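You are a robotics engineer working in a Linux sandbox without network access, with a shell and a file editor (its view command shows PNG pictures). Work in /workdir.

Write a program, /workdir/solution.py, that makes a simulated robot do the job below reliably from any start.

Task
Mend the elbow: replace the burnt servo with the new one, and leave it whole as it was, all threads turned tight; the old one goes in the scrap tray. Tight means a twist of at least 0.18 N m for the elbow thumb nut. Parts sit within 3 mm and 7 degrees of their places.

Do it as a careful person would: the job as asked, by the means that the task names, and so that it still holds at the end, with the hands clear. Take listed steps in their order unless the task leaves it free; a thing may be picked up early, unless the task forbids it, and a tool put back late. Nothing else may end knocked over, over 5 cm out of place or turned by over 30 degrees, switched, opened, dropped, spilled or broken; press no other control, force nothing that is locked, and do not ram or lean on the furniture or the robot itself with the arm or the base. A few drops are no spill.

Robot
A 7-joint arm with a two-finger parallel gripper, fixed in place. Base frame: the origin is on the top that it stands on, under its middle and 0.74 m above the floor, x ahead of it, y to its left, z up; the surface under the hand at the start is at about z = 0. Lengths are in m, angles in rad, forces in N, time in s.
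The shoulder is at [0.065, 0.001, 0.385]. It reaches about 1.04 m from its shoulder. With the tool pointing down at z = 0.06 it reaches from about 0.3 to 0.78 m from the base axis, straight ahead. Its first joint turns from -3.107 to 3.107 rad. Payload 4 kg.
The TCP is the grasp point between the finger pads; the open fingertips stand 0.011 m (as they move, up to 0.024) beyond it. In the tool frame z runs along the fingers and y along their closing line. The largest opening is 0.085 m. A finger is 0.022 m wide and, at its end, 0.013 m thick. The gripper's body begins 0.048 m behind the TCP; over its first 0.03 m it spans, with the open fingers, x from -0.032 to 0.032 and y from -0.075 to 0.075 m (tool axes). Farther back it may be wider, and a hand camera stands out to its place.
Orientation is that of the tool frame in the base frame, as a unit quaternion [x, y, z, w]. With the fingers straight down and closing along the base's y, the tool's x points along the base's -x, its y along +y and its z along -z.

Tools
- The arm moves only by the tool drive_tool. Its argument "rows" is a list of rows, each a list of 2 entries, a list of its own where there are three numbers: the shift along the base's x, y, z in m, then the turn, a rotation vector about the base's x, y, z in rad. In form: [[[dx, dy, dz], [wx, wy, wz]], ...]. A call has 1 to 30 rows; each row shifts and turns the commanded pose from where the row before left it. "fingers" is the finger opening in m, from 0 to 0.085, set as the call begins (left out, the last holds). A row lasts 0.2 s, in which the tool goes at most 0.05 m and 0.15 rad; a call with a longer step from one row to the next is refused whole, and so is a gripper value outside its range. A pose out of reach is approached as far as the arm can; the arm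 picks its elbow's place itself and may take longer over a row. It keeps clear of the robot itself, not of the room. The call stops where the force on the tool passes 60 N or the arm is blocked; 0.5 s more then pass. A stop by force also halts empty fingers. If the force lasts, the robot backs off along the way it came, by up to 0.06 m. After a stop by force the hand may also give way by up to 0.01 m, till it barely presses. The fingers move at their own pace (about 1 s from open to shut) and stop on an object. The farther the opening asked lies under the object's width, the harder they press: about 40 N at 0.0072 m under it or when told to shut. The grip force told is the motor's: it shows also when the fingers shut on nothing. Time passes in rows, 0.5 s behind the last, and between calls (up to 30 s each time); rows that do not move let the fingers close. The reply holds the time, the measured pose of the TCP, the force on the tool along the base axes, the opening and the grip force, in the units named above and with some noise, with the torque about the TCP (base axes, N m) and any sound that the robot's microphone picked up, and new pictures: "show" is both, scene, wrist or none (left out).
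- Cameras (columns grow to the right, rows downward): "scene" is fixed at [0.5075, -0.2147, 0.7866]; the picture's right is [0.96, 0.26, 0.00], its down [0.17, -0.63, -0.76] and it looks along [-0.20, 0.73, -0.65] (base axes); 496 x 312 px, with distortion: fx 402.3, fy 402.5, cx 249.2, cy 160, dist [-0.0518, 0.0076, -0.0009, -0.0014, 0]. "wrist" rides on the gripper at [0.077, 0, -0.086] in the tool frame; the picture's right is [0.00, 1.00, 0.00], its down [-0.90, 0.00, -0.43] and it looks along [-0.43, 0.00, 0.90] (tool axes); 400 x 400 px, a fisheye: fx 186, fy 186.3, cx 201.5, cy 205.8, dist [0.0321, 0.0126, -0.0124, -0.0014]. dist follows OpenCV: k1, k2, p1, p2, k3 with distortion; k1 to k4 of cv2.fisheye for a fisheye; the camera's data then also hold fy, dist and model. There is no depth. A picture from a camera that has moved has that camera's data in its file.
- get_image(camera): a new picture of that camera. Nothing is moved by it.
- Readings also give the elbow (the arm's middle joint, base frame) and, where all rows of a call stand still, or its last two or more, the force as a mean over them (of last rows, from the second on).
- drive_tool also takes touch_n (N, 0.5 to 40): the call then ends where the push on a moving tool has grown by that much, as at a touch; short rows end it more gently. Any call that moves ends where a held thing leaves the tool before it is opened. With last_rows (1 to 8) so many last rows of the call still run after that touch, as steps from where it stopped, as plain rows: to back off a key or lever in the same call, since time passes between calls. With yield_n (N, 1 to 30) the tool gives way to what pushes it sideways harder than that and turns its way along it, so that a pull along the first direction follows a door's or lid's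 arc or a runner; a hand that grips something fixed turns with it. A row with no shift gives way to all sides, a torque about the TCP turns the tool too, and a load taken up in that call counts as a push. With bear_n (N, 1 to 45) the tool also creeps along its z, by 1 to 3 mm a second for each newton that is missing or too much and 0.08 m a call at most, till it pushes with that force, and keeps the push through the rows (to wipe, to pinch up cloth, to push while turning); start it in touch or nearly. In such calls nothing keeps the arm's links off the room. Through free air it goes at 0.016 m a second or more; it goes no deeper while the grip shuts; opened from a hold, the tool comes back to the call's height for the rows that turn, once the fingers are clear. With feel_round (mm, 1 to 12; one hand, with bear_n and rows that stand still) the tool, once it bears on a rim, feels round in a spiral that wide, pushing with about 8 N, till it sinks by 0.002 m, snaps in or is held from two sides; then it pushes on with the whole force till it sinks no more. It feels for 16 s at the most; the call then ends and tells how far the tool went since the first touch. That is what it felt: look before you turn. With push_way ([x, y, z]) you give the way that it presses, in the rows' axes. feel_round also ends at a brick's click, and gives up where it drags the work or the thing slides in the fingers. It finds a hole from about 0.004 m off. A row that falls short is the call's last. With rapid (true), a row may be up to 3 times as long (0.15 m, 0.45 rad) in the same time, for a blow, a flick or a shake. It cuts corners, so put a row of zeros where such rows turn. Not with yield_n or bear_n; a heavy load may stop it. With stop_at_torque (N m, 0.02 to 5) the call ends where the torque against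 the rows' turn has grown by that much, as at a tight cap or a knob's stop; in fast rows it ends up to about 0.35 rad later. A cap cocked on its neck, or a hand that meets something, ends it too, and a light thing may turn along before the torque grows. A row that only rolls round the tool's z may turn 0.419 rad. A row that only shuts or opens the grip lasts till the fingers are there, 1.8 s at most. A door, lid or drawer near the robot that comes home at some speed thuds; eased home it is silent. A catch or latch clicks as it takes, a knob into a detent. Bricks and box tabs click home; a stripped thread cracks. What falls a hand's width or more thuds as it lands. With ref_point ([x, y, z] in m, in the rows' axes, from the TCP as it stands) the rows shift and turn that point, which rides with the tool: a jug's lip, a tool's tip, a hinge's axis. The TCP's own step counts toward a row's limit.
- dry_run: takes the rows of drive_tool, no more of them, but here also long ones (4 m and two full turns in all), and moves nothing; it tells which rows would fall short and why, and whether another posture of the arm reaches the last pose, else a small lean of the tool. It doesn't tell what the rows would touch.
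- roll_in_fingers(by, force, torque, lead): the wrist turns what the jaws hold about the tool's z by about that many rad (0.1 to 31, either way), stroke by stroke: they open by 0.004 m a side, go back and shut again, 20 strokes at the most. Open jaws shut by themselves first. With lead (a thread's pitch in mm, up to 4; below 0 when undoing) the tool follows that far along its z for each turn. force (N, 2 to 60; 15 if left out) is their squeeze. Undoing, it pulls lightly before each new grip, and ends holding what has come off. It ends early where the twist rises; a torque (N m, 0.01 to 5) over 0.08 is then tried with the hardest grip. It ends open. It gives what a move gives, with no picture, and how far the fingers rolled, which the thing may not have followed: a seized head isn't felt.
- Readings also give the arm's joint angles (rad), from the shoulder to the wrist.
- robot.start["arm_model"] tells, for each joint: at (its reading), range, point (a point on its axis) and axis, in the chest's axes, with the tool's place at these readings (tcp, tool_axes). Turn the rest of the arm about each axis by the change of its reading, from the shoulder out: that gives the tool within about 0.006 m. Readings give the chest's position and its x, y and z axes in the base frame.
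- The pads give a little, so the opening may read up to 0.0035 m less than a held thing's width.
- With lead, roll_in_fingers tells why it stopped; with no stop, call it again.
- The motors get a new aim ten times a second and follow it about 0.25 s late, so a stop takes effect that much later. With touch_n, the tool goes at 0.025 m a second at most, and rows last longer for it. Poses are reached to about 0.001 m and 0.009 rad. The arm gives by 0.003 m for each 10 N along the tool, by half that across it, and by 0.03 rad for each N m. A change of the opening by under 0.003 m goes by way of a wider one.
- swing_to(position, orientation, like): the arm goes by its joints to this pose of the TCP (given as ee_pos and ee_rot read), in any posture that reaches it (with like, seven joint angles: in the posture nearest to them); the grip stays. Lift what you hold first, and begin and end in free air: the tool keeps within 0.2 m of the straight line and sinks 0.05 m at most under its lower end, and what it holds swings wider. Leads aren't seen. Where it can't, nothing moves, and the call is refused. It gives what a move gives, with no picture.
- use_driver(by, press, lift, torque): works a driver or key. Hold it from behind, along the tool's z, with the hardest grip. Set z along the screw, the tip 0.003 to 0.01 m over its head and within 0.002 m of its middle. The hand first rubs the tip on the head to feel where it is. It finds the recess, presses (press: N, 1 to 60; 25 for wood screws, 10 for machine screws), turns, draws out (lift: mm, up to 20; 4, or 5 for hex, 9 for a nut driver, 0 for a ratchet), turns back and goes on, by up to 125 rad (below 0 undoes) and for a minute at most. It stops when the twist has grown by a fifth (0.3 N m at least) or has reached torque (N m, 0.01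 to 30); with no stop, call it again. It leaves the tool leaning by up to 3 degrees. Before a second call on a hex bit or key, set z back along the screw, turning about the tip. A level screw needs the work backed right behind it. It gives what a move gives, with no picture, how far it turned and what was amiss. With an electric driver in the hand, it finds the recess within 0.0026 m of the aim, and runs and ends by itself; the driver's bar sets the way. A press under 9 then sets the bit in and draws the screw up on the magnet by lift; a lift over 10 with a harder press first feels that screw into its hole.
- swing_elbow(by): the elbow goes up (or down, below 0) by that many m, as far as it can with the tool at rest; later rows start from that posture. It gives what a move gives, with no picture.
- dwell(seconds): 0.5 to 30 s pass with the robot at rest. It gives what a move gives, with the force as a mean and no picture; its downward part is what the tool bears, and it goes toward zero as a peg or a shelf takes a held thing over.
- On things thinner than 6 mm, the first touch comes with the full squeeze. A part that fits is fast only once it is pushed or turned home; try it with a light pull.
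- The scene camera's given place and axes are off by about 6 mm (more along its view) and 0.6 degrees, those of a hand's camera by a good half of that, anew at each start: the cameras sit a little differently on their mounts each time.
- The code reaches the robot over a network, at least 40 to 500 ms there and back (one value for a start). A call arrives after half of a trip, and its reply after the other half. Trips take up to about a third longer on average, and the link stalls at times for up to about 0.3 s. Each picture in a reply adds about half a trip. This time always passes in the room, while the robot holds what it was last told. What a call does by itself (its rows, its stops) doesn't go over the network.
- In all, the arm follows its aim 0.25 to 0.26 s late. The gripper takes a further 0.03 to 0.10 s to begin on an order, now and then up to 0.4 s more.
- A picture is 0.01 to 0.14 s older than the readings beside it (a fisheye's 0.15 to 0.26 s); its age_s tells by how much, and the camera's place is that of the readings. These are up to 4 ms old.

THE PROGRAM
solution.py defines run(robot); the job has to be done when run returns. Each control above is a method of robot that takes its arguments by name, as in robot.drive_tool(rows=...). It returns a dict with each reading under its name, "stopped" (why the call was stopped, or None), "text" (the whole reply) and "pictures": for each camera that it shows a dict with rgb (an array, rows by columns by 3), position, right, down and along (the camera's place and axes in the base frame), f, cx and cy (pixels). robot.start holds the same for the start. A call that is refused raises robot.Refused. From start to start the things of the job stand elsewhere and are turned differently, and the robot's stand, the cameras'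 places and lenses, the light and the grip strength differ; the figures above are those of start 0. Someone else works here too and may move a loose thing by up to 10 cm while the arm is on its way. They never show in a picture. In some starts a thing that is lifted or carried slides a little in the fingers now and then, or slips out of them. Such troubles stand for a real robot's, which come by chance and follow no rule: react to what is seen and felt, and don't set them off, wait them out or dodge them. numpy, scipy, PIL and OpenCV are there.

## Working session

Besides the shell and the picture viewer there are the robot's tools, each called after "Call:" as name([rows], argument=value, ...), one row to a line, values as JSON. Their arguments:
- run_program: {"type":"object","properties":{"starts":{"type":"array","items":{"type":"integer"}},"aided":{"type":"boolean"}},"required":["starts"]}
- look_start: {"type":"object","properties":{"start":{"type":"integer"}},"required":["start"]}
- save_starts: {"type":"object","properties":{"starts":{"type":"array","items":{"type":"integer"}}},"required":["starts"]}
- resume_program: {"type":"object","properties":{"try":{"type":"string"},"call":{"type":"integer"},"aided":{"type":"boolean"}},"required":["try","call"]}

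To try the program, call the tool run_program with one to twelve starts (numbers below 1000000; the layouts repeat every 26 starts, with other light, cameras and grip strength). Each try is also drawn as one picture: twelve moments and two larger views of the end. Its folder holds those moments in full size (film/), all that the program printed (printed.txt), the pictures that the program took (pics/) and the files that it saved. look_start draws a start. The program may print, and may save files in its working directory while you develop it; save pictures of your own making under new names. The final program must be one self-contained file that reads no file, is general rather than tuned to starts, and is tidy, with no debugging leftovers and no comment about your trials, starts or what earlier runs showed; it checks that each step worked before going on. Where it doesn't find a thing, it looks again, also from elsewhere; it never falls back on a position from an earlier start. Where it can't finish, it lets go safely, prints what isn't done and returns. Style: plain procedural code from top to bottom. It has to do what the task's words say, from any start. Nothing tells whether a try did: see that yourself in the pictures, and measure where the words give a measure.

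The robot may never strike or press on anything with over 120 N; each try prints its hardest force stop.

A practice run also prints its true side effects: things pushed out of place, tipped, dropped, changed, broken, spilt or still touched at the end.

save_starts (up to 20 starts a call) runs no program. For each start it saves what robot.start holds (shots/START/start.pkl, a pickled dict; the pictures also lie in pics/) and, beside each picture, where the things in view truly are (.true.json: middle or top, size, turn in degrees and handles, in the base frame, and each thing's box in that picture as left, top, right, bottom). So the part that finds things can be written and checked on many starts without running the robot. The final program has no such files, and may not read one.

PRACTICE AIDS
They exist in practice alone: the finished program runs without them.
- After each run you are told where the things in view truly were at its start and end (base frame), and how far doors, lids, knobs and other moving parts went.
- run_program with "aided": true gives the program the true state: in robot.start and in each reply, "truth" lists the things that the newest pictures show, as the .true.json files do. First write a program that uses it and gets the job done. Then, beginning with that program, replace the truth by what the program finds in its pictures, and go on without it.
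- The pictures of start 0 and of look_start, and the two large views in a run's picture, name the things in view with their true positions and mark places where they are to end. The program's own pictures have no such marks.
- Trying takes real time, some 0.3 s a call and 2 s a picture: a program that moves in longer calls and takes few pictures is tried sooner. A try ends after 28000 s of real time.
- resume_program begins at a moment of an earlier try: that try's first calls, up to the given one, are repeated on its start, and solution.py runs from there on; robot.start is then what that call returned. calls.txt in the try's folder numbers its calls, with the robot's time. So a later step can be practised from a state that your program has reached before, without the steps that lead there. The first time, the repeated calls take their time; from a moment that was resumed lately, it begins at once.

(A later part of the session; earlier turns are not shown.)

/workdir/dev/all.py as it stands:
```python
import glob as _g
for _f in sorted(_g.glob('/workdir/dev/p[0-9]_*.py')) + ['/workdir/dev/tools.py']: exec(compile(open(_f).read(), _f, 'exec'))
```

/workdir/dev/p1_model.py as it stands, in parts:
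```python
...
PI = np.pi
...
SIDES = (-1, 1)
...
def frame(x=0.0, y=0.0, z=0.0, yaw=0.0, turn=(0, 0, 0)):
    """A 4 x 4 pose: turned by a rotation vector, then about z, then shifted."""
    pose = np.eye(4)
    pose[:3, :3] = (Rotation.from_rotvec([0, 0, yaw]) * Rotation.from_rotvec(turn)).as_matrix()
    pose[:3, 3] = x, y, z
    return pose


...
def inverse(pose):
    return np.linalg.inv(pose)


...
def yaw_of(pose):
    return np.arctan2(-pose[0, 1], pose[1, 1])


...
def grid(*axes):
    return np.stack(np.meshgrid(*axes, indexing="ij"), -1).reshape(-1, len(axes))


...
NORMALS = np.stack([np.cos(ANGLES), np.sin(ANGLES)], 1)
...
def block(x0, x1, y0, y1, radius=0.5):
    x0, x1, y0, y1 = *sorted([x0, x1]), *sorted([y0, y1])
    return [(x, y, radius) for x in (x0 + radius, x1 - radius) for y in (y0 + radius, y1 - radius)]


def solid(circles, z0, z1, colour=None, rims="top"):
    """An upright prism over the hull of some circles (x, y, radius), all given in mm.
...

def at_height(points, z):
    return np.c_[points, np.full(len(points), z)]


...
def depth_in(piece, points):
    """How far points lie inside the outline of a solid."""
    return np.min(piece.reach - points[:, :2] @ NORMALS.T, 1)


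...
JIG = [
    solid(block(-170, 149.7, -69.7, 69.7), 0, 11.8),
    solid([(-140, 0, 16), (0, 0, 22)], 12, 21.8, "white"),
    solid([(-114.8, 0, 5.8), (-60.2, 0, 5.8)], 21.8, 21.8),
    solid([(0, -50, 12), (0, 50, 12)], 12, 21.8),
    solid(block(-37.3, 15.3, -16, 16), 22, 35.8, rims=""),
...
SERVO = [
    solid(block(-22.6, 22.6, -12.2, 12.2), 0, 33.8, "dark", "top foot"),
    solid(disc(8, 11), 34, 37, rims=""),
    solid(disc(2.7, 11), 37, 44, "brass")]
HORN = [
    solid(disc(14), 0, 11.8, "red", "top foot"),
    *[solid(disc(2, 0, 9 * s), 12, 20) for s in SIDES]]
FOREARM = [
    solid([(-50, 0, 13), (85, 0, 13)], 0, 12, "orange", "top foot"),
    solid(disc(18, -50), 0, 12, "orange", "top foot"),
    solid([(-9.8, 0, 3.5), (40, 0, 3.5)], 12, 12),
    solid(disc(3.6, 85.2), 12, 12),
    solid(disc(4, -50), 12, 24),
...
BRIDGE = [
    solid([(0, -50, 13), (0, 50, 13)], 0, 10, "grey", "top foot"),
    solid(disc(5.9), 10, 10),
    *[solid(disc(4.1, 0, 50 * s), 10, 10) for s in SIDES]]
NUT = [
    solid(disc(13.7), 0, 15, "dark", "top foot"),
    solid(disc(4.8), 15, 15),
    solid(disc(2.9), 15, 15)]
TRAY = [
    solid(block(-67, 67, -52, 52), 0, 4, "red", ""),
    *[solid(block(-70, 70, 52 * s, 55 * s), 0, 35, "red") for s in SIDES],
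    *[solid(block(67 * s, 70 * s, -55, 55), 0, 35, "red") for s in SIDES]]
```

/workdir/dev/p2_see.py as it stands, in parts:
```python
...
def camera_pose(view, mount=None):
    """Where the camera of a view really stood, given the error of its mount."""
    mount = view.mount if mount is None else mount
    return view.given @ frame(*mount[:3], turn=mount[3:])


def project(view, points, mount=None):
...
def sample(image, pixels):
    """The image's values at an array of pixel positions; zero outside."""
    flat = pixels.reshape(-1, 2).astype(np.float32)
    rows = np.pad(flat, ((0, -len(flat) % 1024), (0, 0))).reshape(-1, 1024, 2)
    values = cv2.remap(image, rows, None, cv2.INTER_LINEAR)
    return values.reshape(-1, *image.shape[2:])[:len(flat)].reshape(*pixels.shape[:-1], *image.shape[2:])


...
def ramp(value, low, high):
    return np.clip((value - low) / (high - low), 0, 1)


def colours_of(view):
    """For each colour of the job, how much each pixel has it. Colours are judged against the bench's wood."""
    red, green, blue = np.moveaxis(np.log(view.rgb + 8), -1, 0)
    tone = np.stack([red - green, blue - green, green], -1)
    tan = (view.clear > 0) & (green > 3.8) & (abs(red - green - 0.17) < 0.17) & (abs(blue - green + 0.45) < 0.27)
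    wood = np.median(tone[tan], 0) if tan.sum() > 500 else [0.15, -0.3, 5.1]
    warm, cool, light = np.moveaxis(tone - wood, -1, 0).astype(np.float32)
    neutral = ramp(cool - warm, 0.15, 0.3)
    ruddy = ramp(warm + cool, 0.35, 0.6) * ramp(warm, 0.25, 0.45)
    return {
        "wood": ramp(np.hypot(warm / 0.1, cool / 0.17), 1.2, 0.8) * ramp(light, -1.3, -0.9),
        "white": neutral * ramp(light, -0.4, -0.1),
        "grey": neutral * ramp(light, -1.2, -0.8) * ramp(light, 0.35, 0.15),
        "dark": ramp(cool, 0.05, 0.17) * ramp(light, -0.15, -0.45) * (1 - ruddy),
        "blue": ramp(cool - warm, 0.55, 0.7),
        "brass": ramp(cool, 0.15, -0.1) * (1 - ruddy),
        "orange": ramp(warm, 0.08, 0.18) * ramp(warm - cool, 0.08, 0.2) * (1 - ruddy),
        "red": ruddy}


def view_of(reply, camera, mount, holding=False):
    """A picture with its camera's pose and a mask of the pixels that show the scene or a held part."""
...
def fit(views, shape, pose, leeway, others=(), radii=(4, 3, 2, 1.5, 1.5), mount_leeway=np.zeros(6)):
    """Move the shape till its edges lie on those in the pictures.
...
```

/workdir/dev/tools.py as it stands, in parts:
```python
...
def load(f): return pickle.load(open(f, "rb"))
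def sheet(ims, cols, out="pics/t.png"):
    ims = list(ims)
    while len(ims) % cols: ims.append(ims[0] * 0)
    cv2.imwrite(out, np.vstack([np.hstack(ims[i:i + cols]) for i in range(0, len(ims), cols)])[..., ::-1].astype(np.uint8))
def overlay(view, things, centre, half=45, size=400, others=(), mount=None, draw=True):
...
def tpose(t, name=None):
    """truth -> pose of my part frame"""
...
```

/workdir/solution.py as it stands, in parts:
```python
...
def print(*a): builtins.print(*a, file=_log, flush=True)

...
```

View /workdir/pics/t.png

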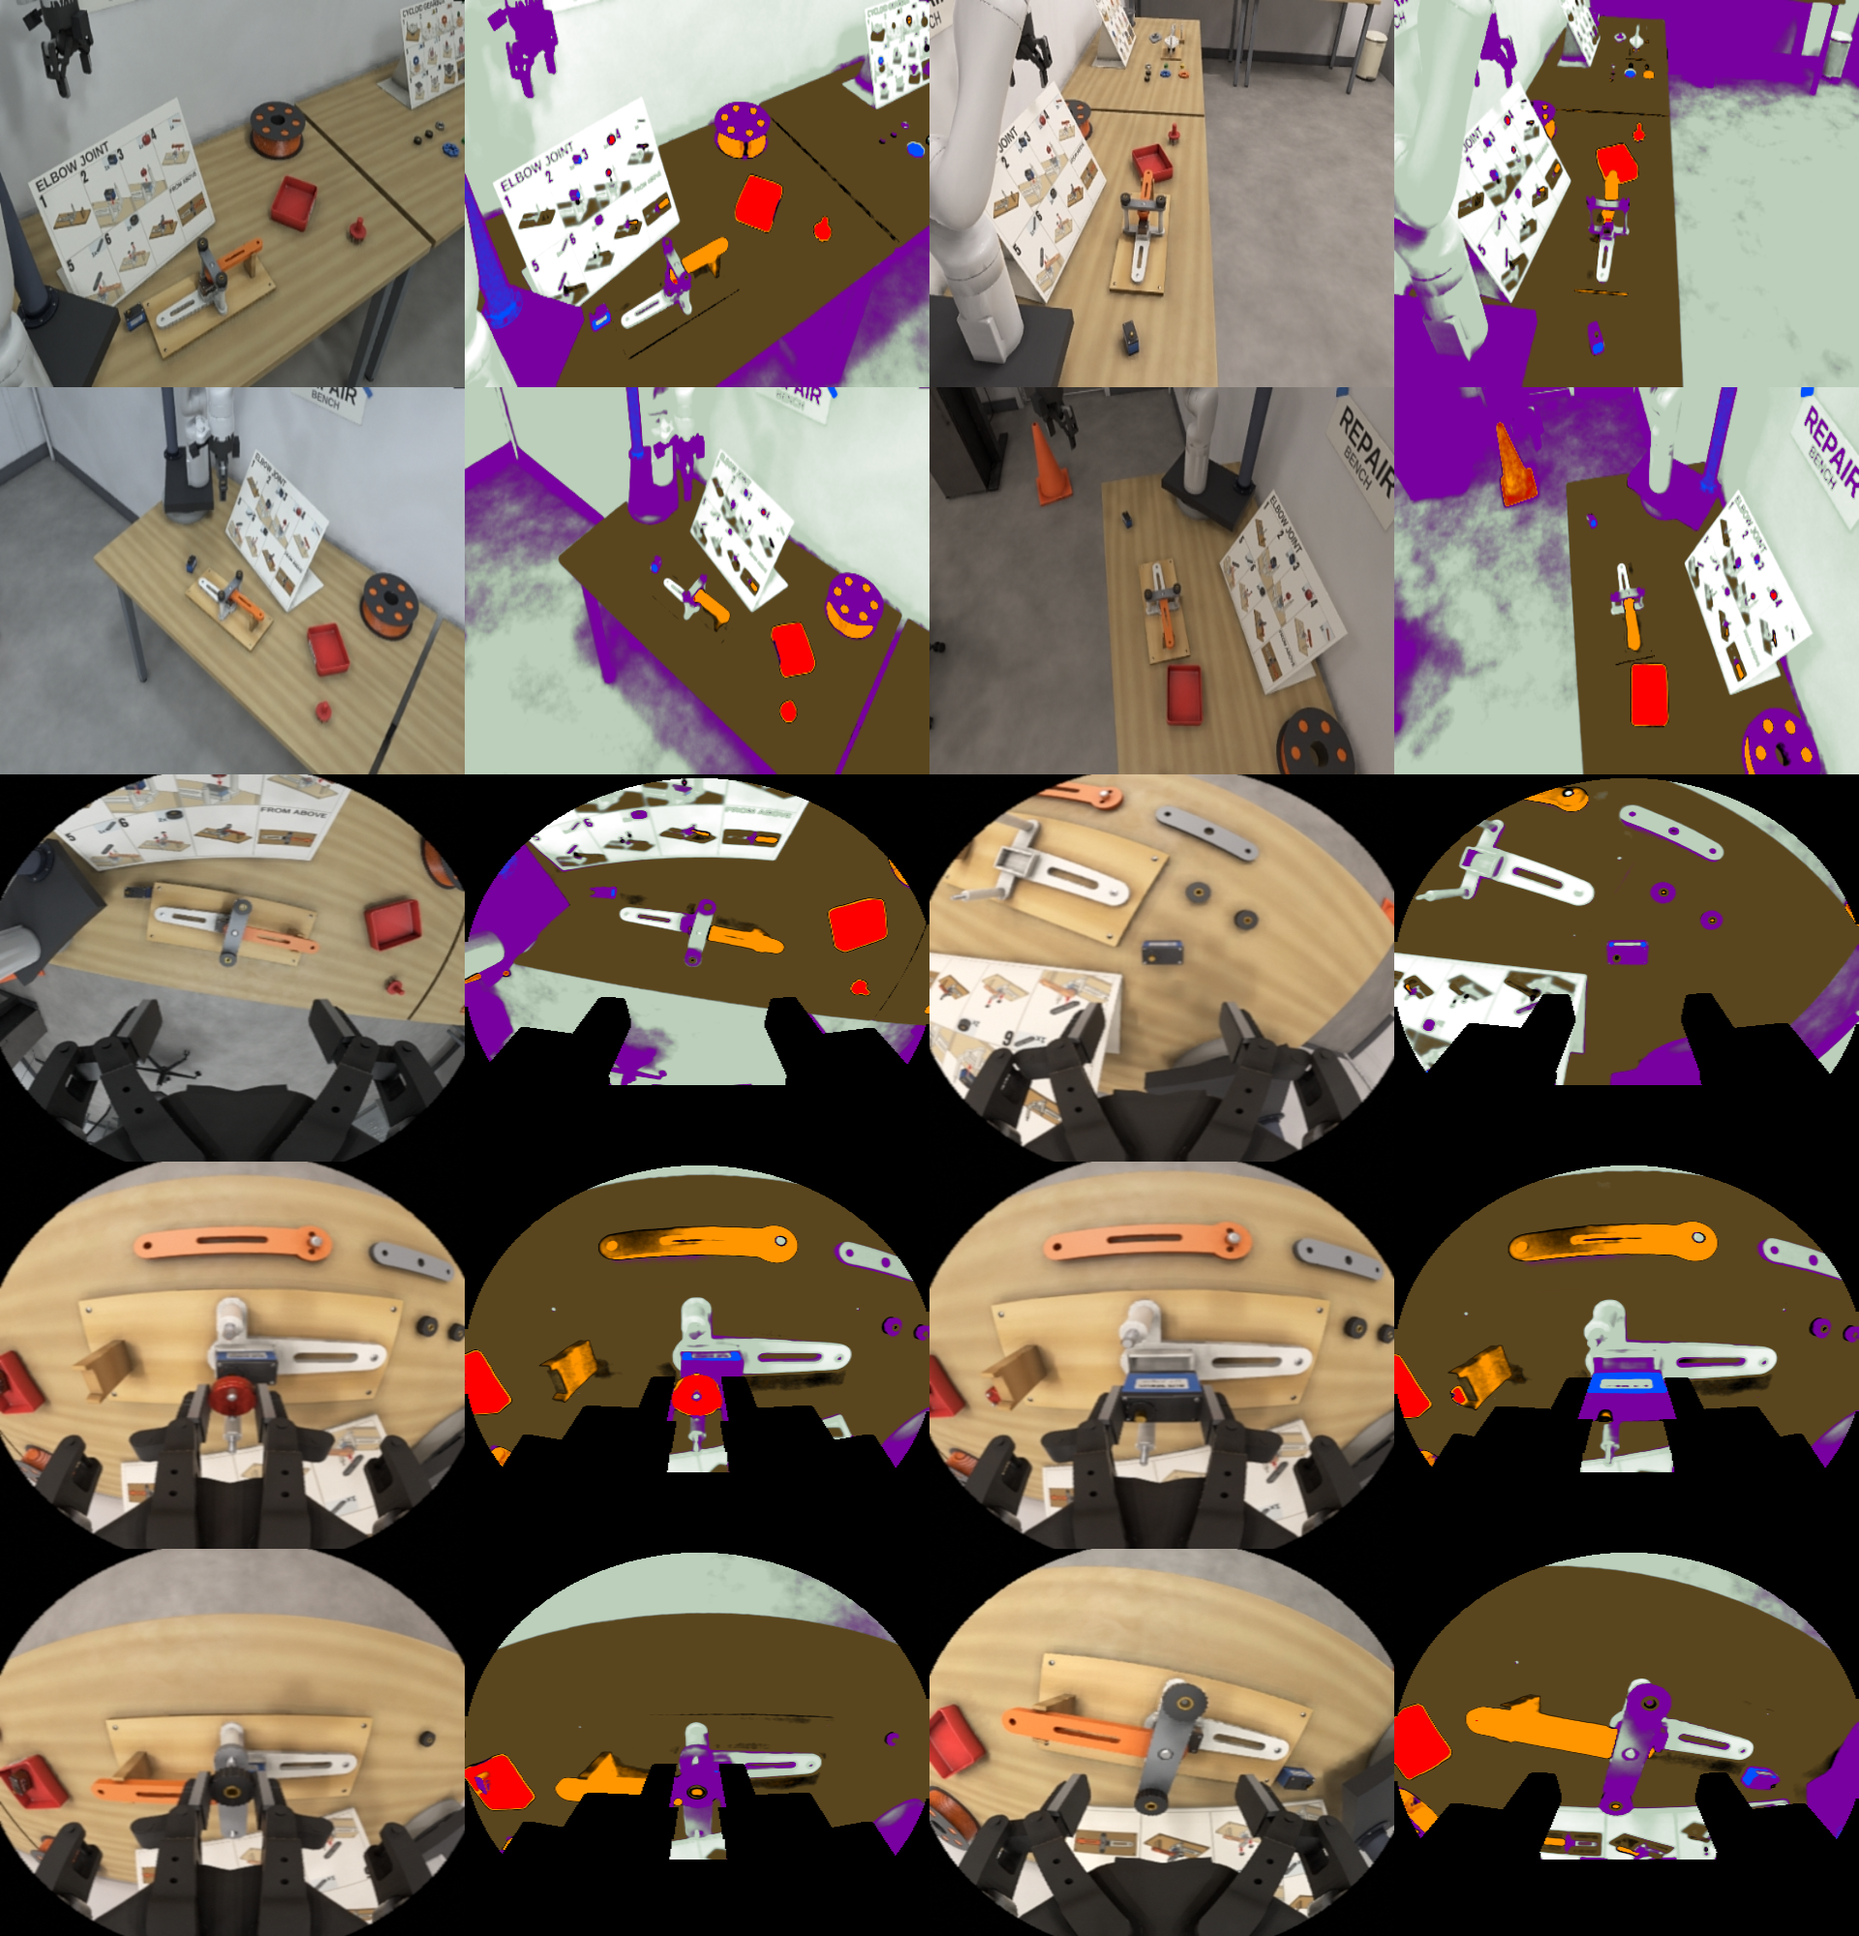

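```bash
cd /workdir && python3 - <<'E'
s=open('/workdir/dev/p2_see.py').read()
s=s.replace('''ramp(warm, 0.08, 0.18) * ramp(warm - cool, 0.08, 0.2)''','''ramp(warm, 0.08, 0.16) * ramp(warm - cool, 0, 0.1)''')
s=s.replace('''    ruddy = ramp(''','''    bluish = ramp(cool - warm, 0.55, 0.7)
    ruddy = ramp(''').replace('''"dark": ramp(cool, 0.05, 0.17) * ramp(light, -0.15, -0.45) * (1 - ruddy),
        "blue": ramp(cool - warm, 0.55, 0.7),''','''"dark": np.maximum(ramp(cool, 0.05, 0.17) * ramp(light, -0.15, -0.45) * (1 - ruddy), bluish),
        "blue": bluish,''')
s+='''

def probes_of(shape):
    """Points that should show a colour (weight over 0) and points around them that should not."""
    probes = []
    for piece in [piece for piece in shape if piece.colour]:
        stride = 1 + len(piece.outline) // 16
        outline, normals, height = piece.outline[::stride], piece.normals[::stride], piece.z1 - piece.z0
        levels = [piece.z1, piece.z0] if "foot" in piece.rims else [piece.z1]
        inside = np.vstack([at_height(outline - 0.002 * normals, z) for z in levels])
        around = at_height(outline + (0.004 + 0.4 * height) * normals, np.mean(levels))
        for other in shape:
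            if other is not piece and other.z1 > max(other.z0, piece.z1):
                inside = inside[depth_in(other, inside) < 0]
            if other.colour == piece.colour:
                around = around[depth_in(other, around) < -0.003]
        if len(inside) and len(around):
            weights = np.r_[np.full(len(inside), 1 / len(inside)), np.full(len(around), -1 / len(around))]
            probes.append((piece.colour, np.vstack([inside, around]), weights * np.sqrt(len(piece.outline))))
    return probes


def agreement(views, shape, poses):
    """For each pose, how well the pictures' colours bear out the shape there: 1 at best, 0 for no sign of it."""
    probes = probes_of(shape)
    full = sum(np.abs(weights).sum() for _, _, weights in probes)
    score, seen = np.zeros(len(poses)), np.zeros(len(poses))
    for colour, points, weights in probes:
        world = points @ poses[:, :3, :3].transpose(0, 2, 1) + poses[:, None, :3, 3]
        for view in views:
            pixels = project(view, world)
            score += sample(view.clear * (2 * view.colours[colour] - 1), pixels) @ weights
            seen += sample(view.clear, pixels) @ np.abs(weights)
    return score / np.maximum(seen, 0.7 * full)


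def spread(places, turns):
    """The poses with each of the turns at each of the places."""
    poses = np.tile(turns, (len(places), 1, 1))
    poses[:, :3, 3] += np.repeat(places, len(turns), 0)
    return poses


def yaws(angles):
    return np.array([frame(yaw=yaw) for yaw in angles])


def best_match(views, shape, poses):
    """The best of the poses by colour, bettered by small level shifts and turns, and its score."""
    if not len(poses):
        return None, 0.0
    scores = np.concatenate([agreement(views, shape, poses[k:k + 5000]) for k in range(0, len(poses), 5000)])
    best = poses[np.argmax(scores)]
    steps = np.linspace(-0.006, 0.006, 7)
    turns = yaws(np.linspace(-0.12, 0.12, 7)) @ frame(*-best[:3, 3]) @ best
    poses = spread(best[:3, 3] + grid(steps, steps, [0]), turns)
    scores = agreement(views, shape, poses)
    return poses[np.argmax(scores)], scores.max()


def showing(views, colour, points):
    """Which points have the colour close by in most of the views that show them."""
    votes = np.zeros(len(points))
    for view in views:
        pixels = project(view, points)
        votes += sample(view.clear, pixels) * (sample(cv2.dilate(view.colours[colour], np.ones((5, 5))), pixels) - 0.4)
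    return votes > 0
'''
open('/workdir/dev/p2_see.py','w').write(s)
s=open('/workdir/dev/p1_model.py').read()
s=s.replace('''def at_height(''','''def shifted(shape, x, y, z):
    return [SimpleNamespace(**{**vars(piece), "outline": piece.outline + [x, y], "z0": piece.z0 + z,
                               "z1": piece.z1 + z, "reach": piece.reach + NORMALS @ [x, y]}) for piece in shape]


def at_height(''')
s=s.replace('''TRAY = [
    solid(block(-67, 67, -52, 52), 0, 4, "red", ""),
    *[solid(block(-70, 70, 52 * s, 55 * s), 0, 35, "red") for s in SIDES],
    *[solid(block(67 * s, 70 * s, -55, 55), 0, 35, "red") for s in SIDES]]''','''TRAY = [solid(block(-70, 70, -55, 55, 4), 0, 35, "red", "top foot")]''')
open('/workdir/dev/p1_model.py','w').write(s)
E
cat >> dev/tools.py <<'E'
ELB = JIG + shifted(SERVO,-.011,0,.022)+shifted(HORN,0,0,.059)+shifted(FOREARM,.05,0,.071)+shifted(BRIDGE,0,0,.084)+shifted(NUT,0,.05,.094)+shifted(NUT,0,-.05,.094)
def err(T, G, sym=2*PI):
    d=(inverse(G)@T); return np.round(np.r_[d[:3,3]*1000, np.degrees((yaw_of(d)+sym/2)%sym-sym/2)],1)
def tru(r,name):
    return [t for t in r if name in t['name']]
E
cat > /tmp/a.py <<'E'
exec(open('dev/all.py').read())
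S=shifted(ELB,-.065,0,0)
for s in range(40):
    r=load(f'shots/{s}/start.pkl'); V=[view_of(r,c,np.zeros(6)) for c in ('scene',)]
    tr=json.load(open(glob.glob(f'shots/{s}/pics/*scene*true.json')[0]))['things']
    t0=time.time()
    G=grid(np.arange(-.9,.9,.008),np.arange(-.9,.9,.008),[0])
    P=G[showing(V,'orange',G+[0,0,.08])]
    T,sc=best_match(V,S,spread(P,yaws(np.arange(0,2*PI,PI/18))))
    g=tpose(tru(tr,'bridge')[0])@frame(.065,0,-.084)
    t1=time.time()
    P2=G[showing(V,'red',G+[0,0,.02])]
    T2,sc2=best_match(V,TRAY,spread(P2,yaws(np.arange(0,PI,PI/18))))
    print(s,len(P),'%.1f %.2f'%(t1-t0,sc),err(T,g),len(P2),'%.2f'%sc2,err(T2,tpose(tru(tr,'scrap')[0]),PI))
E
python3 /tmp/a.py
```

```text
0 817 1.3 0.54 [-3.5 -0.7  0.   2.7] 489 0.64 [ 0.1 11.2  0.  -2.3]
1 1125 1.9 0.49 [-2.8 -5.7  0.   0.4] 523 0.55 [ 1.2 -1.9  0.   0. ]
2 795 1.3 0.47 [ 9. 16.  0.  0.] 493 0.53 [63.   3.8  0.  -3.7]
3 994 1.6 0.57 [0.8 7.8 0.  0.4] 481 0.60 [ 9.6 19.1  0.  -1.7]
4 1699 2.7 0.52 [-4.2 -1.4  0.   0.4] 966 0.82 [-13.4  -2.6   0.    0.4]
5 1331 2.2 0.45 [ 5.7  2.8  0.  -2.7] 576 0.47 [26.1 18.7  0.   2. ]
6 770 1.2 0.57 [ 5. -4.  0.  0.] 411 0.67 [11.1 12.5  0.  -1.3]
7 1129 1.8 0.47 [10.   1.4  0.   2.7] 484 0.58 [16.7  9.3  0.   0.7]
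8 971 1.6 0.55 [3.6 2.1 0.  0.4] 497 0.66 [15.3  5.7  0.   1. ]
9 1020 1.7 0.47 [-8.4 14.1  0.   0.4] 628 0.72 [-13.2   9.5   0.   -0.4]
10 808 1.3 0.45 [ 5.7 -8.5  0.  -2.7] 434 0.69 [ 1.4 -8.1  0.  -1.7]
11 928 1.5 0.56 [5.  2.1 0.  2.7] 532 0.53 [34.6 17.7  0.   1.3]
12 1464 2.1 0.54 [-8.4  5.7  0.   0.4] 753 0.79 [-9.9  2.4  0.   2.7]
13 712 1.2 0.52 [-14.8  -3.5   0.    0.4] 531 0.70 [-14.7   2.9   0.   -1.9]
14 1021 1.5 0.59 [7. 4. 0. 0.] 477 0.65 [ 8.8  9.3  0.  -8.9]
15 1411 2.1 0.52 [1. 0. 0. 0.] 887 0.82 [ 1.2  0.7  0.  -0.6]
16 1670 2.6 0.52 [ 3.6  2.1  0.  -0.4] 968 0.71 [-12.   11.    0.    1.6]
17 1177 1.8 0.48 [-3.5 -0.7  0.   0.4] 590 0.46 [ 26.7  30.2   0.  -42.6]
18 936 1.6 0.56 [ 9. -0.  0.  0.] 556 0.64 [13.7 -8.8  0.   0.3]
19 1362 2.1 0.54 [-2.8  1.4  0.   0.4] 780 0.82 [-15.    2.9   0.    0.6]
20 464 0.6 0.45 [  3. -14.   0.   0.] 339 0.72 [-8.8  2.2  0.  89.7]
21 964 1.5 0.49 [0.8 6.4 0.  2.7] 506 0.59 [23.6 21.6  0.   0.3]
22 978 1.6 0.54 [ -5. -24.   0.   0.] 505 0.54 [ -3.5 -28.9   0.    1.3]
23 1259 1.9 0.49 [ 1.5 -4.2  0.   0.4] 516 0.59 [ 5.1 -1.9  0.   0.3]
24 665 1.1 0.59 [-5.  2.  0. -0.] 423 0.61 [ 3.  20.   0.  -3.1]
25 857 1.3 0.40 [-3.5 -0.7  0.   2.7] 485 0.68 [-5.2 14.1  0.  89.4]
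26 1358 2.2 0.51 [ 3.6 -4.9  0.  -0.4] 827 0.74 [-2.7 -7.6  0.   0. ]
27 1356 2.2 0.40 [15.6 -4.2  0.   0.4] 827 0.70 [ 4. 15.  0.  0.]
28 955 1.5 0.54 [ 1.  10.   0.   2.3] 505 0.58 [28.1  9.7  0.   1.7]
29 1099 1.8 0.55 [ -6.3 -13.4   0.    0.4] 452 0.72 [-6.7  2.3  0.   1.4]
30 1077 1.7 0.47 [ 1.5 -7.1  0.   0.4] 663 0.70 [-12.6   3.7   0.    1.9]
31 1348 2.0 0.54 [1.5 1.4 0.  0.4] 565 0.51 [-6.1 -1.5  0.   2. ]
32 735 1.2 0.61 [-9.  6.  0.  0.] 428 0.62 [-4.  10.5  0.  -3.6]
33 874 1.3 0.46 [18.4 -7.1  0.   0.4] 605 0.72 [  7.2 -14.3   0.    0.7]
34 860 1.3 0.55 [-3.5  0.7  0.   0.4] 493 0.70 [10.1  2.6  0.   1. ]
35 1707 2.5 0.38 [ 18.4 -12.7   0.    0.4] 872 0.64 [ 2.4 -4.4  0.   2.7]
36 1106 1.8 0.54 [-1.4 -1.4  0.   0.4] 569 0.66 [13.1 15.1  0.  -1.7]
37 1043 1.7 0.57 [13.5  4.9  0.   0.4] 552 0.53 [47.4 17.8  0.  -1. ]
38 1702 2.8 0.46 [14.2  8.5  0.  -0.4] 868 0.69 [-4.  15.1  0.  -2.7]
39 523 0.9 0.53 [-2.1  3.5  0.   0.4] 407 0.71 [-8.4  3.3  0.   0.4]
```

```bash
cd /workdir && python3 - <<'E'
s=open('/workdir/dev/p2_see.py').read()
a=s.index('def probes_of'); b=s.index('def spread')
s=s[:a]+'''def agreement(views, shape, poses):
    """For each pose, how well the shape's colours show inside its outline and end there: 1 at best, 0 for not."""
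    score, seen, full = np.zeros(len(poses)), np.zeros(len(poses)), 0
    for piece in [piece for piece in shape if piece.colour]:
        keep = np.arange(len(piece.outline)) % (1 + len(piece.outline) // 20) == 0
        for other in shape:
            if other is not piece and other.z1 > other.z0 and other.z1 >= piece.z1:
                keep &= depth_in(other, piece.outline) < -0.001
        outline, normals = piece.outline[keep], piece.normals[keep]
        full += len(outline) * 2
        for view in views:
            eye = np.einsum("nji,nj->ni", poses[:, :3, :3], camera_pose(view)[:3, 3] - poses[:, :3, 3])
            near_side = eye[:, :2] @ normals.T > np.sum(outline * normals, 1)
            level = np.where(near_side, piece.z0, piece.z1)[..., None] * UP
            sign = view.clear * (2 * view.colours[piece.colour] - 1)
            for out, weight in ((-0.003, 1), (0.005, -1)):
                points = (at_height(outline + out * normals, 0) + level) @ poses[:, :3, :3].transpose(0, 2, 1)
                pixels = project(view, points + poses[:, None, :3, 3])
                score += weight * sample(sign, pixels).sum(1)
                seen += sample(view.clear, pixels).sum(1)
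    return score / np.maximum(seen, 0.7 * full)


'''+s[b:]
s=s.replace('''    rows = np.pad(flat, ((0, -len(flat) % 1024), (0, 0))).reshape(-1, 1024, 2)''','''    rows = np.pad(flat, ((0, 1024 - len(flat) % 1024), (0, 0))).reshape(-1, 1024, 2)''')
open('/workdir/dev/p2_see.py','w').write(s)
E
python3 /tmp/a.py | awk '{printf "%s%s", $0, (NR%2?"   |  ":"\n")}'
```

```text
0 817 1.3 0.66 [-4.9 -4.9  0.  -0.4] 489 0.53 [-9.1  5.5  0.   4.6]   |  1 1125 1.7 0.54 [-5.6 -8.5  0.  -0.4] 523 0.44 [-12.  -28.8   0.  -90. ]
2 795 1.0 0.45 [ 7. 18.  0.  0.] 493 0.41 [19.  18.5  0.   1.7]   |  3 994 1.4 0.53 [-2.1  4.9  0.  -0.4] 481 0.49 [ -3.2  -9.4   0.  -89.4]
4 1699 2.0 0.42 [-4.2 -1.4  0.   0.4] 966 0.74 [-8.9 -2.5  0.   0.4]   |  5 1331 1.8 0.59 [ 5.7 11.3  0.  -0.4] 576 0.50 [  6.6  -3.    0.  -88. ]
6 770 1.0 0.62 [ 3. -2.  0.  0.] 411 0.57 [ 5.  -0.5  0.  -1.3]   |  7 1129 1.3 0.42 [ 8.5 -2.8  0.  -0.4] 484 0.40 [3.  5.6 0.  3. ]
8 971 1.2 0.51 [ 0.8  2.1  0.  -0.4] 497 0.56 [8.1 6.  0.  1. ]   |  9 1020 1.4 0.40 [-9.8 15.6  0.   0.4] 628 0.53 [-15.   10.3   0.    2.7]
10 808 1.0 0.45 [ 7.1 -1.4  0.  -0.4] 434 0.46 [11.4 -8.8  0.   1.4]   |  11 928 1.2 0.59 [ 2.2 -0.7  0.  -0.4] 532 0.53 [13.1  2.9  0.  -1. ]
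12 1464 2.1 0.41 [-11.3   8.5   0.    0.4] 753 0.67 [-10.9   5.1   0.    1.9]   |  13 712 1.1 0.46 [-14.8  -0.7   0.    0.4] 531 0.50 [-13.5  -7.8   0.    2.7]
14 1021 1.4 0.55 [5. 6. 0. 0.] 477 0.41 [ 11.6 -10.5   0.  -89.7]   |  15 1411 2.0 0.45 [1. 2. 0. 0.] 887 0.69 [1.8 2.6 0.  4. ]
16 1670 2.3 0.38 [ 3.6 -3.5  0.  -2.7] 968 0.47 [ 3.2 -2.6  0.  -0.7]   |  17 1177 1.4 0.46 [-6.3 -3.5  0.  -2.7] 590 0.37 [ -7.2 -15.5   0.   89.7]
18 936 1.0 0.64 [ 7. -0.  0.  0.] 556 0.73 [24.5 -8.8  0.   0.3]   |  19 1362 1.8 0.42 [-5.6  1.4  0.   0.4] 780 0.79 [-7.8  2.8  0.   0.6]
20 464 0.7 0.42 [ -1. -12.   0.   0.] 339 0.65 [ -6.8 -12.2   0.    2. ]   |  21 964 1.3 0.52 [-2.1  0.7  0.  -0.4] 506 0.50 [3.4 8.6 0.  0.3]
22 978 1.3 0.58 [ -7. -22.   0.   0.] 505 0.46 [-13.5 -28.8   0.    1.3]   |  23 1259 1.7 0.48 [ -2.8 -11.3   0.   -2.7] 516 0.43 [-4.6 -6.6  0.  -9.7]
24 665 1.0 0.64 [-5.  4.  0. -0.] 423 0.44 [-9.  0.  0.  0.]   |  25 857 1.3 0.38 [-2.1 -2.1  0.   0.4] 485 0.65 [-4.4 -7.4  0.  -0.6]
26 1358 2.0 0.44 [ 3.6 -2.1  0.   0.4] 827 0.66 [-2.7 -7.6  0.   0. ]   |  27 1356 1.9 0.38 [15.6 -4.2  0.   0.4] 827 0.49 [15.6 -0.9  0.   0. ]
28 955 1.3 0.53 [1. 8. 0. 0.] 505 0.65 [ 9.3  7.7  0.  -0.6]   |  29 1099 1.5 0.53 [-12.  -13.4   0.   -0.4] 452 0.50 [-19.3  -8.3   0.    0.6]
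30 1077 1.5 0.31 [  1.5 -15.6   0.   -2.7] 663 0.46 [-3.3 -9.5  0.   0.4]   |  31 1348 2.0 0.57 [-1.4 -1.4  0.  -0.4] 565 0.48 [ -4.9 -14.8   0.   89.7]
32 735 1.0 0.61 [-11.   6.   0.   0.] 428 0.47 [-9.1 -4.3  0.  -2.1]   |  33 874 1.3 0.37 [ 19.9 -11.3   0.   -2.7] 605 0.60 [  9.  -13.6   0.    0.7]
34 860 1.2 0.49 [-3.5  0.7  0.  -0.4] 493 0.62 [-1.5  2.6  0.   1. ]   |  35 1707 2.3 0.27 [ 18.4 -12.7   0.    0.4] 872 0.49 [11.3 -4.2  0.   2.7]
36 1106 1.5 0.63 [ 0.1 -2.8  0.  -0.4] 569 0.40 [ -3.1 -15.8   0.   88.3]   |  37 1043 1.5 0.56 [10.7  2.1  0.  -0.4] 552 0.53 [21.8  4.8  0.  -1. ]
38 1702 2.4 0.43 [17.   8.5  0.  -0.4] 868 0.50 [ 7.7 11.8  0.  -1.9]   |  39 523 0.8 0.45 [-2.1  3.5  0.   0.4] 407 0.48 [-8.2 19.8  0.   1.9]
```

```bash
cd /workdir && cat > /tmp/a.py <<'E'
exec(open('dev/all.py').read())
ims=[]
for f in ['012_start5/001_high','012_start5/002_high','012_start5/033_tray','012_start5/035_put_burnt','012_start5/044_near_horn','013_start8/002_high']:
    r=load(f'runs/{f}.pkl'); v=view_of(r,'wrist',np.zeros(6)); t=tru(r['truth'],'scrap'); print(t)
    T=tpose(t[0])
    ims.append(overlay(v,[(TRAY,T)],T[:3,3],half=90 if 'high' not in f else 50,size=450))
for s in (1,3,17):
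    r=load(f'shots/{s}/start.pkl'); v=view_of(r,'scene',np.zeros(6))
    T=tpose(tru(json.load(open(glob.glob(f'shots/{s}/pics/*scene*true.json')[0]))['things'],'scrap')[0])
    ims.append(overlay(v,[(TRAY,T)],T[:3,3],half=45,size=450))
sheet(ims,3)
E
python3 /tmp/a.py
```

```text
[{'name': 'scrap', 'top': [0.456, -0.726, 0.004], 'size': [0.134, 0.104], 'yaw': -32.0}]
[{'name': 'scrap', 'top': [0.456, -0.726, 0.004], 'size': [0.134, 0.104], 'yaw': -32.0}]
[{'name': 'scrap', 'top': [0.456, -0.726, 0.004], 'size': [0.134, 0.104], 'yaw': -32.0}, {'name': 'scrap tray', 'centre': [0.456, -0.726, 0.018], 'size': [0.14, 0.11, 0.035], 'yaw': -32.0, 'tilt': 0, 'foot_top_z': [0.0, 0.035]}]
[{'name': 'scrap', 'top': [0.456, -0.726, 0.004], 'size': [0.134, 0.104], 'yaw': -32.0}, {'name': 'scrap tray', 'centre': [0.456, -0.726, 0.018], 'size': [0.14, 0.11, 0.035], 'yaw': -32.0, 'tilt': 0, 'foot_top_z': [0.0, 0.035]}]
[{'name': 'scrap', 'top': [0.456, -0.726, 0.004], 'size': [0.134, 0.104], 'yaw': -32.0}, {'name': 'scrap tray', 'centre': [0.456, -0.726, 0.018], 'size': [0.14, 0.11, 0.035], 'yaw': -32.0, 'tilt': 0, 'foot_top_z': [0.0, 0.035]}]
[{'name': 'scrap', 'top': [0.532, -0.577, 0.004], 'size': [0.134, 0.104], 'yaw': -31.0}]
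```

View /workdir/pics/t.png

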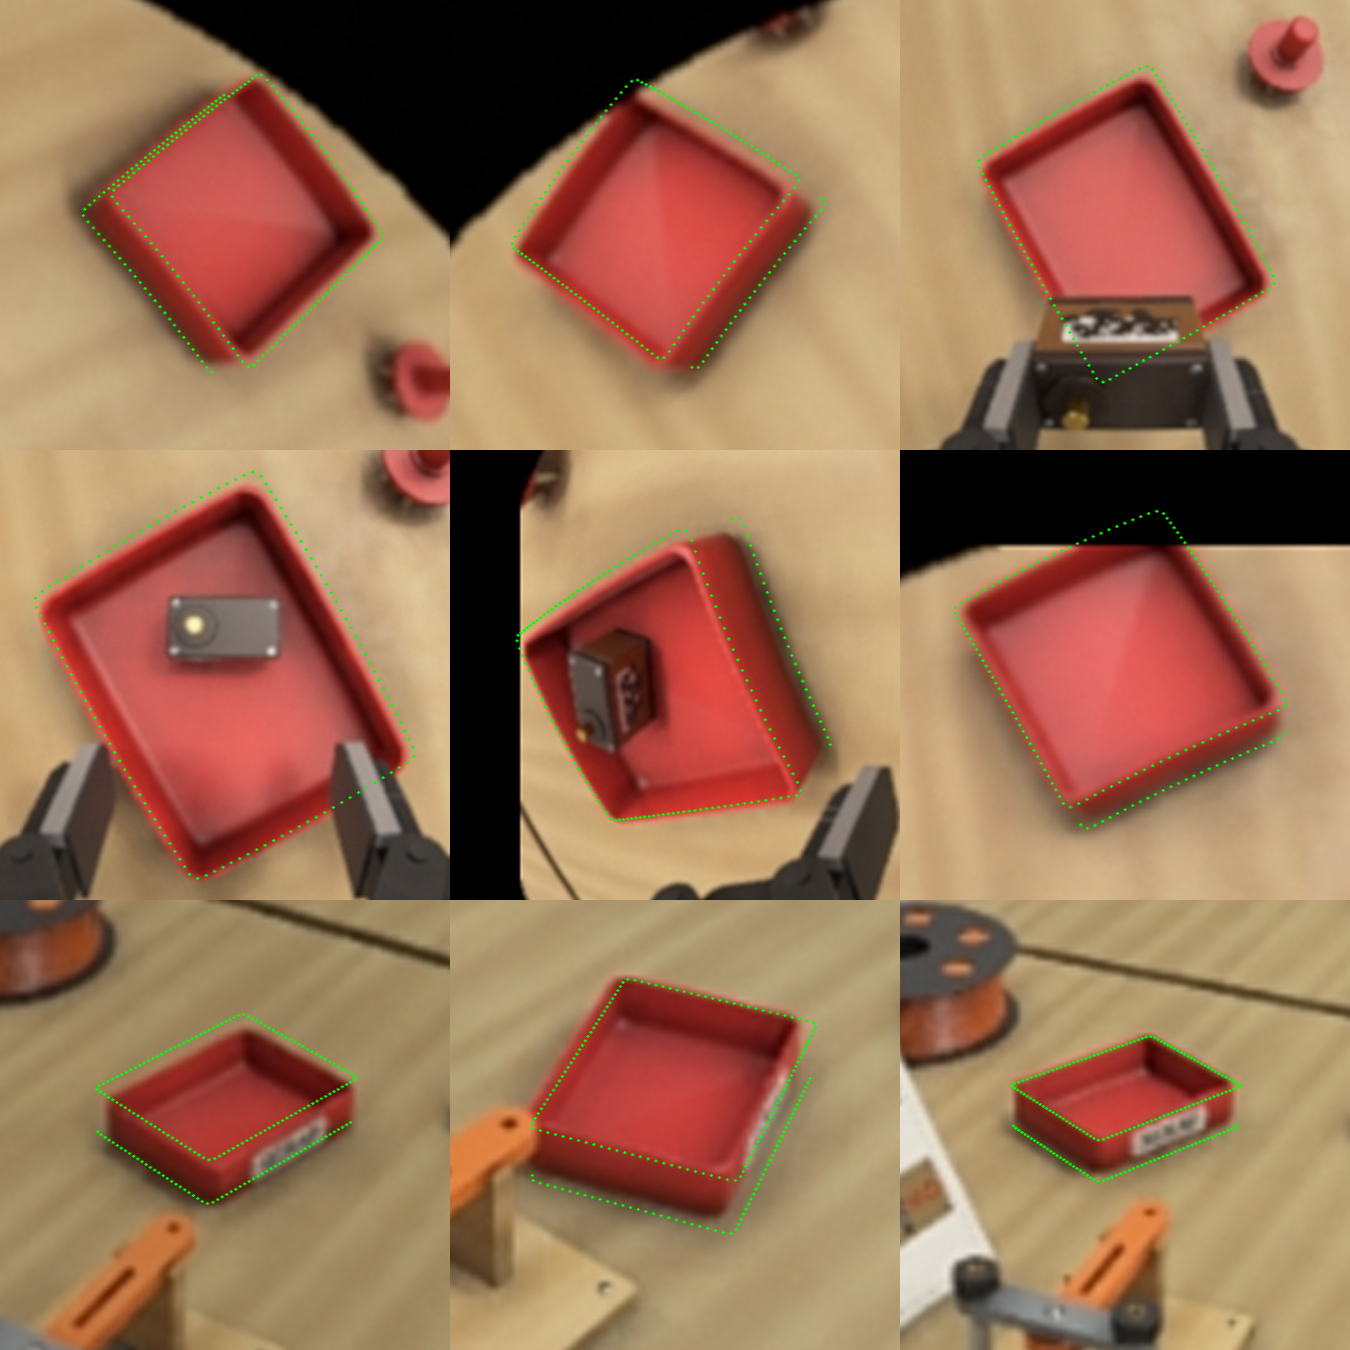

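```bash
cd /workdir && sed -i 's/TRAY = \[solid(block(-70, 70, -55, 55, 4), 0, 35, "red", "top foot")\]/TRAY = [solid(block(-70, 70, -55, 55, 9), 3, 35, "red")]/' dev/p1_model.py && sed -i 's/ramp(light, -0.15, -0.45) \* (1 - ruddy), bluish/ramp(light, 0, -0.25) * (1 - ruddy), bluish/' dev/p2_see.py && cat > /tmp/a.py <<'E'
exec(open('dev/all.py').read())
S=shifted(ELB,-.065,0,0); M={}
for d in sorted(glob.glob('runs/01[23]_*')):
    R=[load(f) for f in sorted(glob.glob(d+'/00[1-6]_*.pkl'))]
    V=[view_of(r,'wrist',np.zeros(6)) for r in R]
    t0=time.time()
    G=grid(np.arange(-.9,.9,.008),np.arange(-.9,.9,.008),[0])
    P=G[showing(V[:3],'orange',G+[0,0,.08])]
    T,sc=best_match(V[:3],S,spread(P,yaws(np.arange(0,2*PI,PI/18)))); T=T@frame(-.065)
    g=tpose([t for r in R for t in tru(r['truth'],'bridge')][0])@frame(0,0,-.084)
    t1=time.time()
    ML=np.array([.004,.004,.006,.008,.008,.008]); LW=[.005,.005,.003,.003,.003,.03]
    T1,sh1,m=fit(V[:3],ELB,T,LW,radii=(5,4,3,2,1.5),mount_leeway=ML)
    for v in V: v.mount=m
    T2,sh,m2=fit(V,ELB,T1,LW,radii=(4,3,2,1.5,1.5,1.5),mount_leeway=ML)
    M[d]=(m2,T2)
    print(d[5:],len(P),'%.1f %.1f %.2f'%(t1-t0,time.time()-t1,sc),err(T,g),'%.2f'%sh1,err(T1,g),'%.2f'%sh,err(T2,g),np.round(m2*1000,1),np.round(T2[2,:2]*1000,1))
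pickle.dump(M,open('dev/mounts.pkl','wb'))
E
python3 /tmp/a.py
```

```text
012_start0 867 3.9 2.1 0.40 [ 2.2 -0.2  0.  -0.4] 0.83 [ 0.7 -0.6 -0.  -0.2] 0.85 [ 0.8 -0.6  0.3 -0.2] [-0.5  2.5  3.8 -6.2  2.7  1.7] [-0.1  0.1]
012_start14 562 2.3 1.9 0.58 [1. 2. 0. 0.] 0.78 [-1.3  0.6 -1.7 -0.4] 0.79 [-1.   0.1 -1.5 -0. ] [ 0.3  1.1 -5.5 -4.9  0.2 -6.5] [0.4 0.8]
012_start15 1126 4.7 1.9 0.52 [ 3. -2.  0.  0.] 0.81 [ 0.5 -0.5 -1.1  0.3] 0.82 [ 0.5 -0.5 -0.4  0.3] [ 0.9  2.8 -1.6 -4.1 -5.7 -2.5] [0.7 0.4]
012_start17 1035 4.2 1.9 0.61 [ 2.2 -0.2  0.  -0.4] 0.78 [ 0.3 -0.5 -0.5 -0.2] 0.79 [ 0.3 -0.6  0.1 -0.2] [  1.   -0.6  -1.5 -10.    0.2   0.1] [0.4 0.5]
012_start2 1220 4.7 2.0 0.68 [1. 0. 0. 0.] 0.83 [ 0.6 -0.1  0.2 -0.4] 0.85 [ 0.7 -0.1  0.1 -0.4] [-2.7 -0.7  1.9 -6.   2.8  3.9] [ 0.7 -0.6]
012_start5 1219 4.7 1.9 0.57 [-2.7  2.6  0.   2.7] 0.80 [-0.5 -0.1  0.1  0.6] 0.80 [-0.4 -0.3  0.4  0.6] [ 1.2 -2.4 -0.5 -0.9  0.1 -4.1] [-0.5  1.1]
013_start11 833 3.3 2.1 0.67 [ 0.8 -1.6  0.  -0.4] 0.82 [ 0.4 -0.4 -0.2 -0.6] 0.84 [ 0.5 -0.3 -0.  -0.6] [-2.2 -1.  -1.3 -4.7 -1.9 -0.7] [ 0.2 -0.1]
013_start13 852 3.5 1.8 0.45 [ 2.2 -0.2  0.  -0.4] 0.79 [ 0.7 -1.2  0.1 -0.2] 0.83 [ 0.8 -1.1  0.3 -0.2] [ 1.   1.5  3.3 -2.1  8.9  3. ] [ 0.5 -0.6]
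013_start16 1059 3.5 1.5 0.76 [-0.7  0.2  0.   0.4] 0.83 [ 0.6 -0.1 -0.3 -0.1] 0.86 [ 0.7  0.  -0.4  0. ] [ 0.4 -0.7 -1.1 -1.3  1.9 -2. ] [ 0.8 -0. ]
013_start18 639 1.9 1.5 0.45 [-3.  2.  0.  0.] 0.81 [ 0.5 -0.6  1.  -0.2] 0.83 [ 0.7 -0.8  1.7 -0.1] [ 0.3  1.5  6.7 -5.4 -4.9 -4.4] [ 1.5 -0.1]
013_start21 769 2.2 1.5 0.65 [-0.7 -1.2  0.   0.4] 0.80 [-0.7 -0.1 -0.7 -0.1] 0.83 [-0.6  0.  -0.5 -0.2] [-3.8 -0.7 -3.5  0.3  2.8  3.6] [-0.3 -1.3]
013_start24 873 2.6 1.5 0.55 [ 1.  2.  0. -0.] 0.81 [ 0.7 -0.1 -0.9 -0.2] 0.83 [ 0.8 -0.1 -0.7 -0.2] [ 1.3  2.1 -1.3 -2.9  3.7  1.1] [0.4 1.5]
013_start26 874 2.6 1.5 0.53 [ 2.2 -0.2  0.  -0.4] 0.81 [ 0.3 -1.6 -0.5 -0.4] 0.83 [-0.1 -1.3 -1.1 -0.5] [ 0.3  1.5  2.6 -4.9  3.8  4.4] [ 1.2 -0.8]
013_start8 510 1.5 1.5 0.61 [-0.7  0.2  0.   0.4] 0.78 [-1.5 -0.7 -0.5 -0.1] 0.81 [-1.5 -0.8 -0.  -0.2] [ 1.8  0.1 -1.2 -6.9  0.8 -0.7] [-1.5 -0.3]
```

```bash
cd /workdir && cat > /tmp/a.py <<'E'
exec(open('dev/all.py').read())
M=load('dev/mounts.pkl')
ST={'top_bridge':4,'top_forearm':3,'top_horn':2,'top_burnt':1,'done_new':1,'done_horn':2,'done_forearm':3,'done_bridge':4}
PS=[shifted(SERVO,-.011,0,.022),shifted(HORN,0,0,.059),shifted(FOREARM,.05,0,.071),shifted(BRIDGE,0,0,.084)]
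for d in ['runs/012_start5','runs/012_start0','runs/012_start14']:
    m,E=M[d]
    for f in sorted(glob.glob(d+'/*.pkl')):
        tag=os.path.basename(f)[4:-4]
        if tag in ST or tag in('cal','high'):
            v=view_of(load(f),'wrist',m)
            T,sh,_=fit([v],JIG+sum(PS[:ST[tag]],[]) if tag.startswith('top') else ELB if tag in('cal','high') else JIG,E,[.003,.003,.003,0,0,.02])
            print(d[5:],tag,'%.2f'%sh,err(T,E),round(np.degrees(yaw_of(inverse(E)@v.tool))))
E
python3 /tmp/a.py
```

```text
012_start5 high 0.79 [-0.3 -0.1 -1.3 -0.1] -125
012_start5 high 0.82 [-0.1  0.4 -1.3  0.1] 145
012_start5 high 0.80 [ 0.   0.3 -1.3  0. ] 55
012_start5 cal 0.80 [-0.  -0.1  0.2  0. ] 55
012_start5 cal 0.82 [-0.2 -0.  -0.3  0. ] 145
012_start5 cal 0.82 [ 0.1  0.1  0.2 -0.1] -125
012_start5 top_bridge 0.85 [-0.1 -0.1  0.2  0. ] 89
012_start5 top_forearm 0.85 [ 0.1 -0.6  0.3 -0. ] 180
012_start5 top_horn 0.82 [-0.1 -0.2  0.3 -0. ] 90
012_start5 top_burnt 0.86 [ 0.  -0.2  0.2 -0. ] 89
012_start5 done_new 0.81 [-0.2  0.1  0.4 -0. ] 89
012_start5 done_horn 0.84 [ 0.1 -0.4  0.3 -0. ] 89
012_start5 done_forearm 0.69 [ 0.3 -0.5  0.5 -0. ] 180
012_start5 done_bridge 0.60 [-0.3 -0.4  0.6  0. ] 90
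012_start0 high 0.83 [-0.  -0.1 -0.4 -0.1] -77
012_start0 high 0.84 [-0.1  0.1 -1.3 -0.1] -167
012_start0 high 0.81 [-0.2  0.2 -1.2  0.1] 103
012_start0 cal 0.85 [ 0.  -0.   0.1  0.1] 103
012_start0 cal 0.90 [-0.1 -0.  -0.3 -0. ] -167
012_start0 cal 0.83 [-0.   0.1  0.3 -0. ] -77
012_start0 top_bridge 0.63 [-0.7 -0.  -0.1  0. ] 90
012_start0 top_forearm 0.66 [-0.3  0.2  0.6 -0. ] -180
012_start0 top_horn 0.85 [-0.1 -0.1  0.2  0. ] 90
012_start0 top_burnt 0.89 [-0.5 -0.2  0.2  0. ] 90
012_start14 high 0.74 [ 0.   0.1 -0.8  0.1] 90
012_start14 high 0.85 [-0.   0.1 -1.3 -0. ] 0
012_start14 high 0.73 [-0.5 -0.3 -1.  -0.2] -90
012_start14 cal 0.81 [ 0.   0.   0.1 -0. ] -90
012_start14 cal 0.79 [-0. -0.  0.  0.] 0
012_start14 cal 0.82 [-0.  -0.1  0.2  0. ] 90
```

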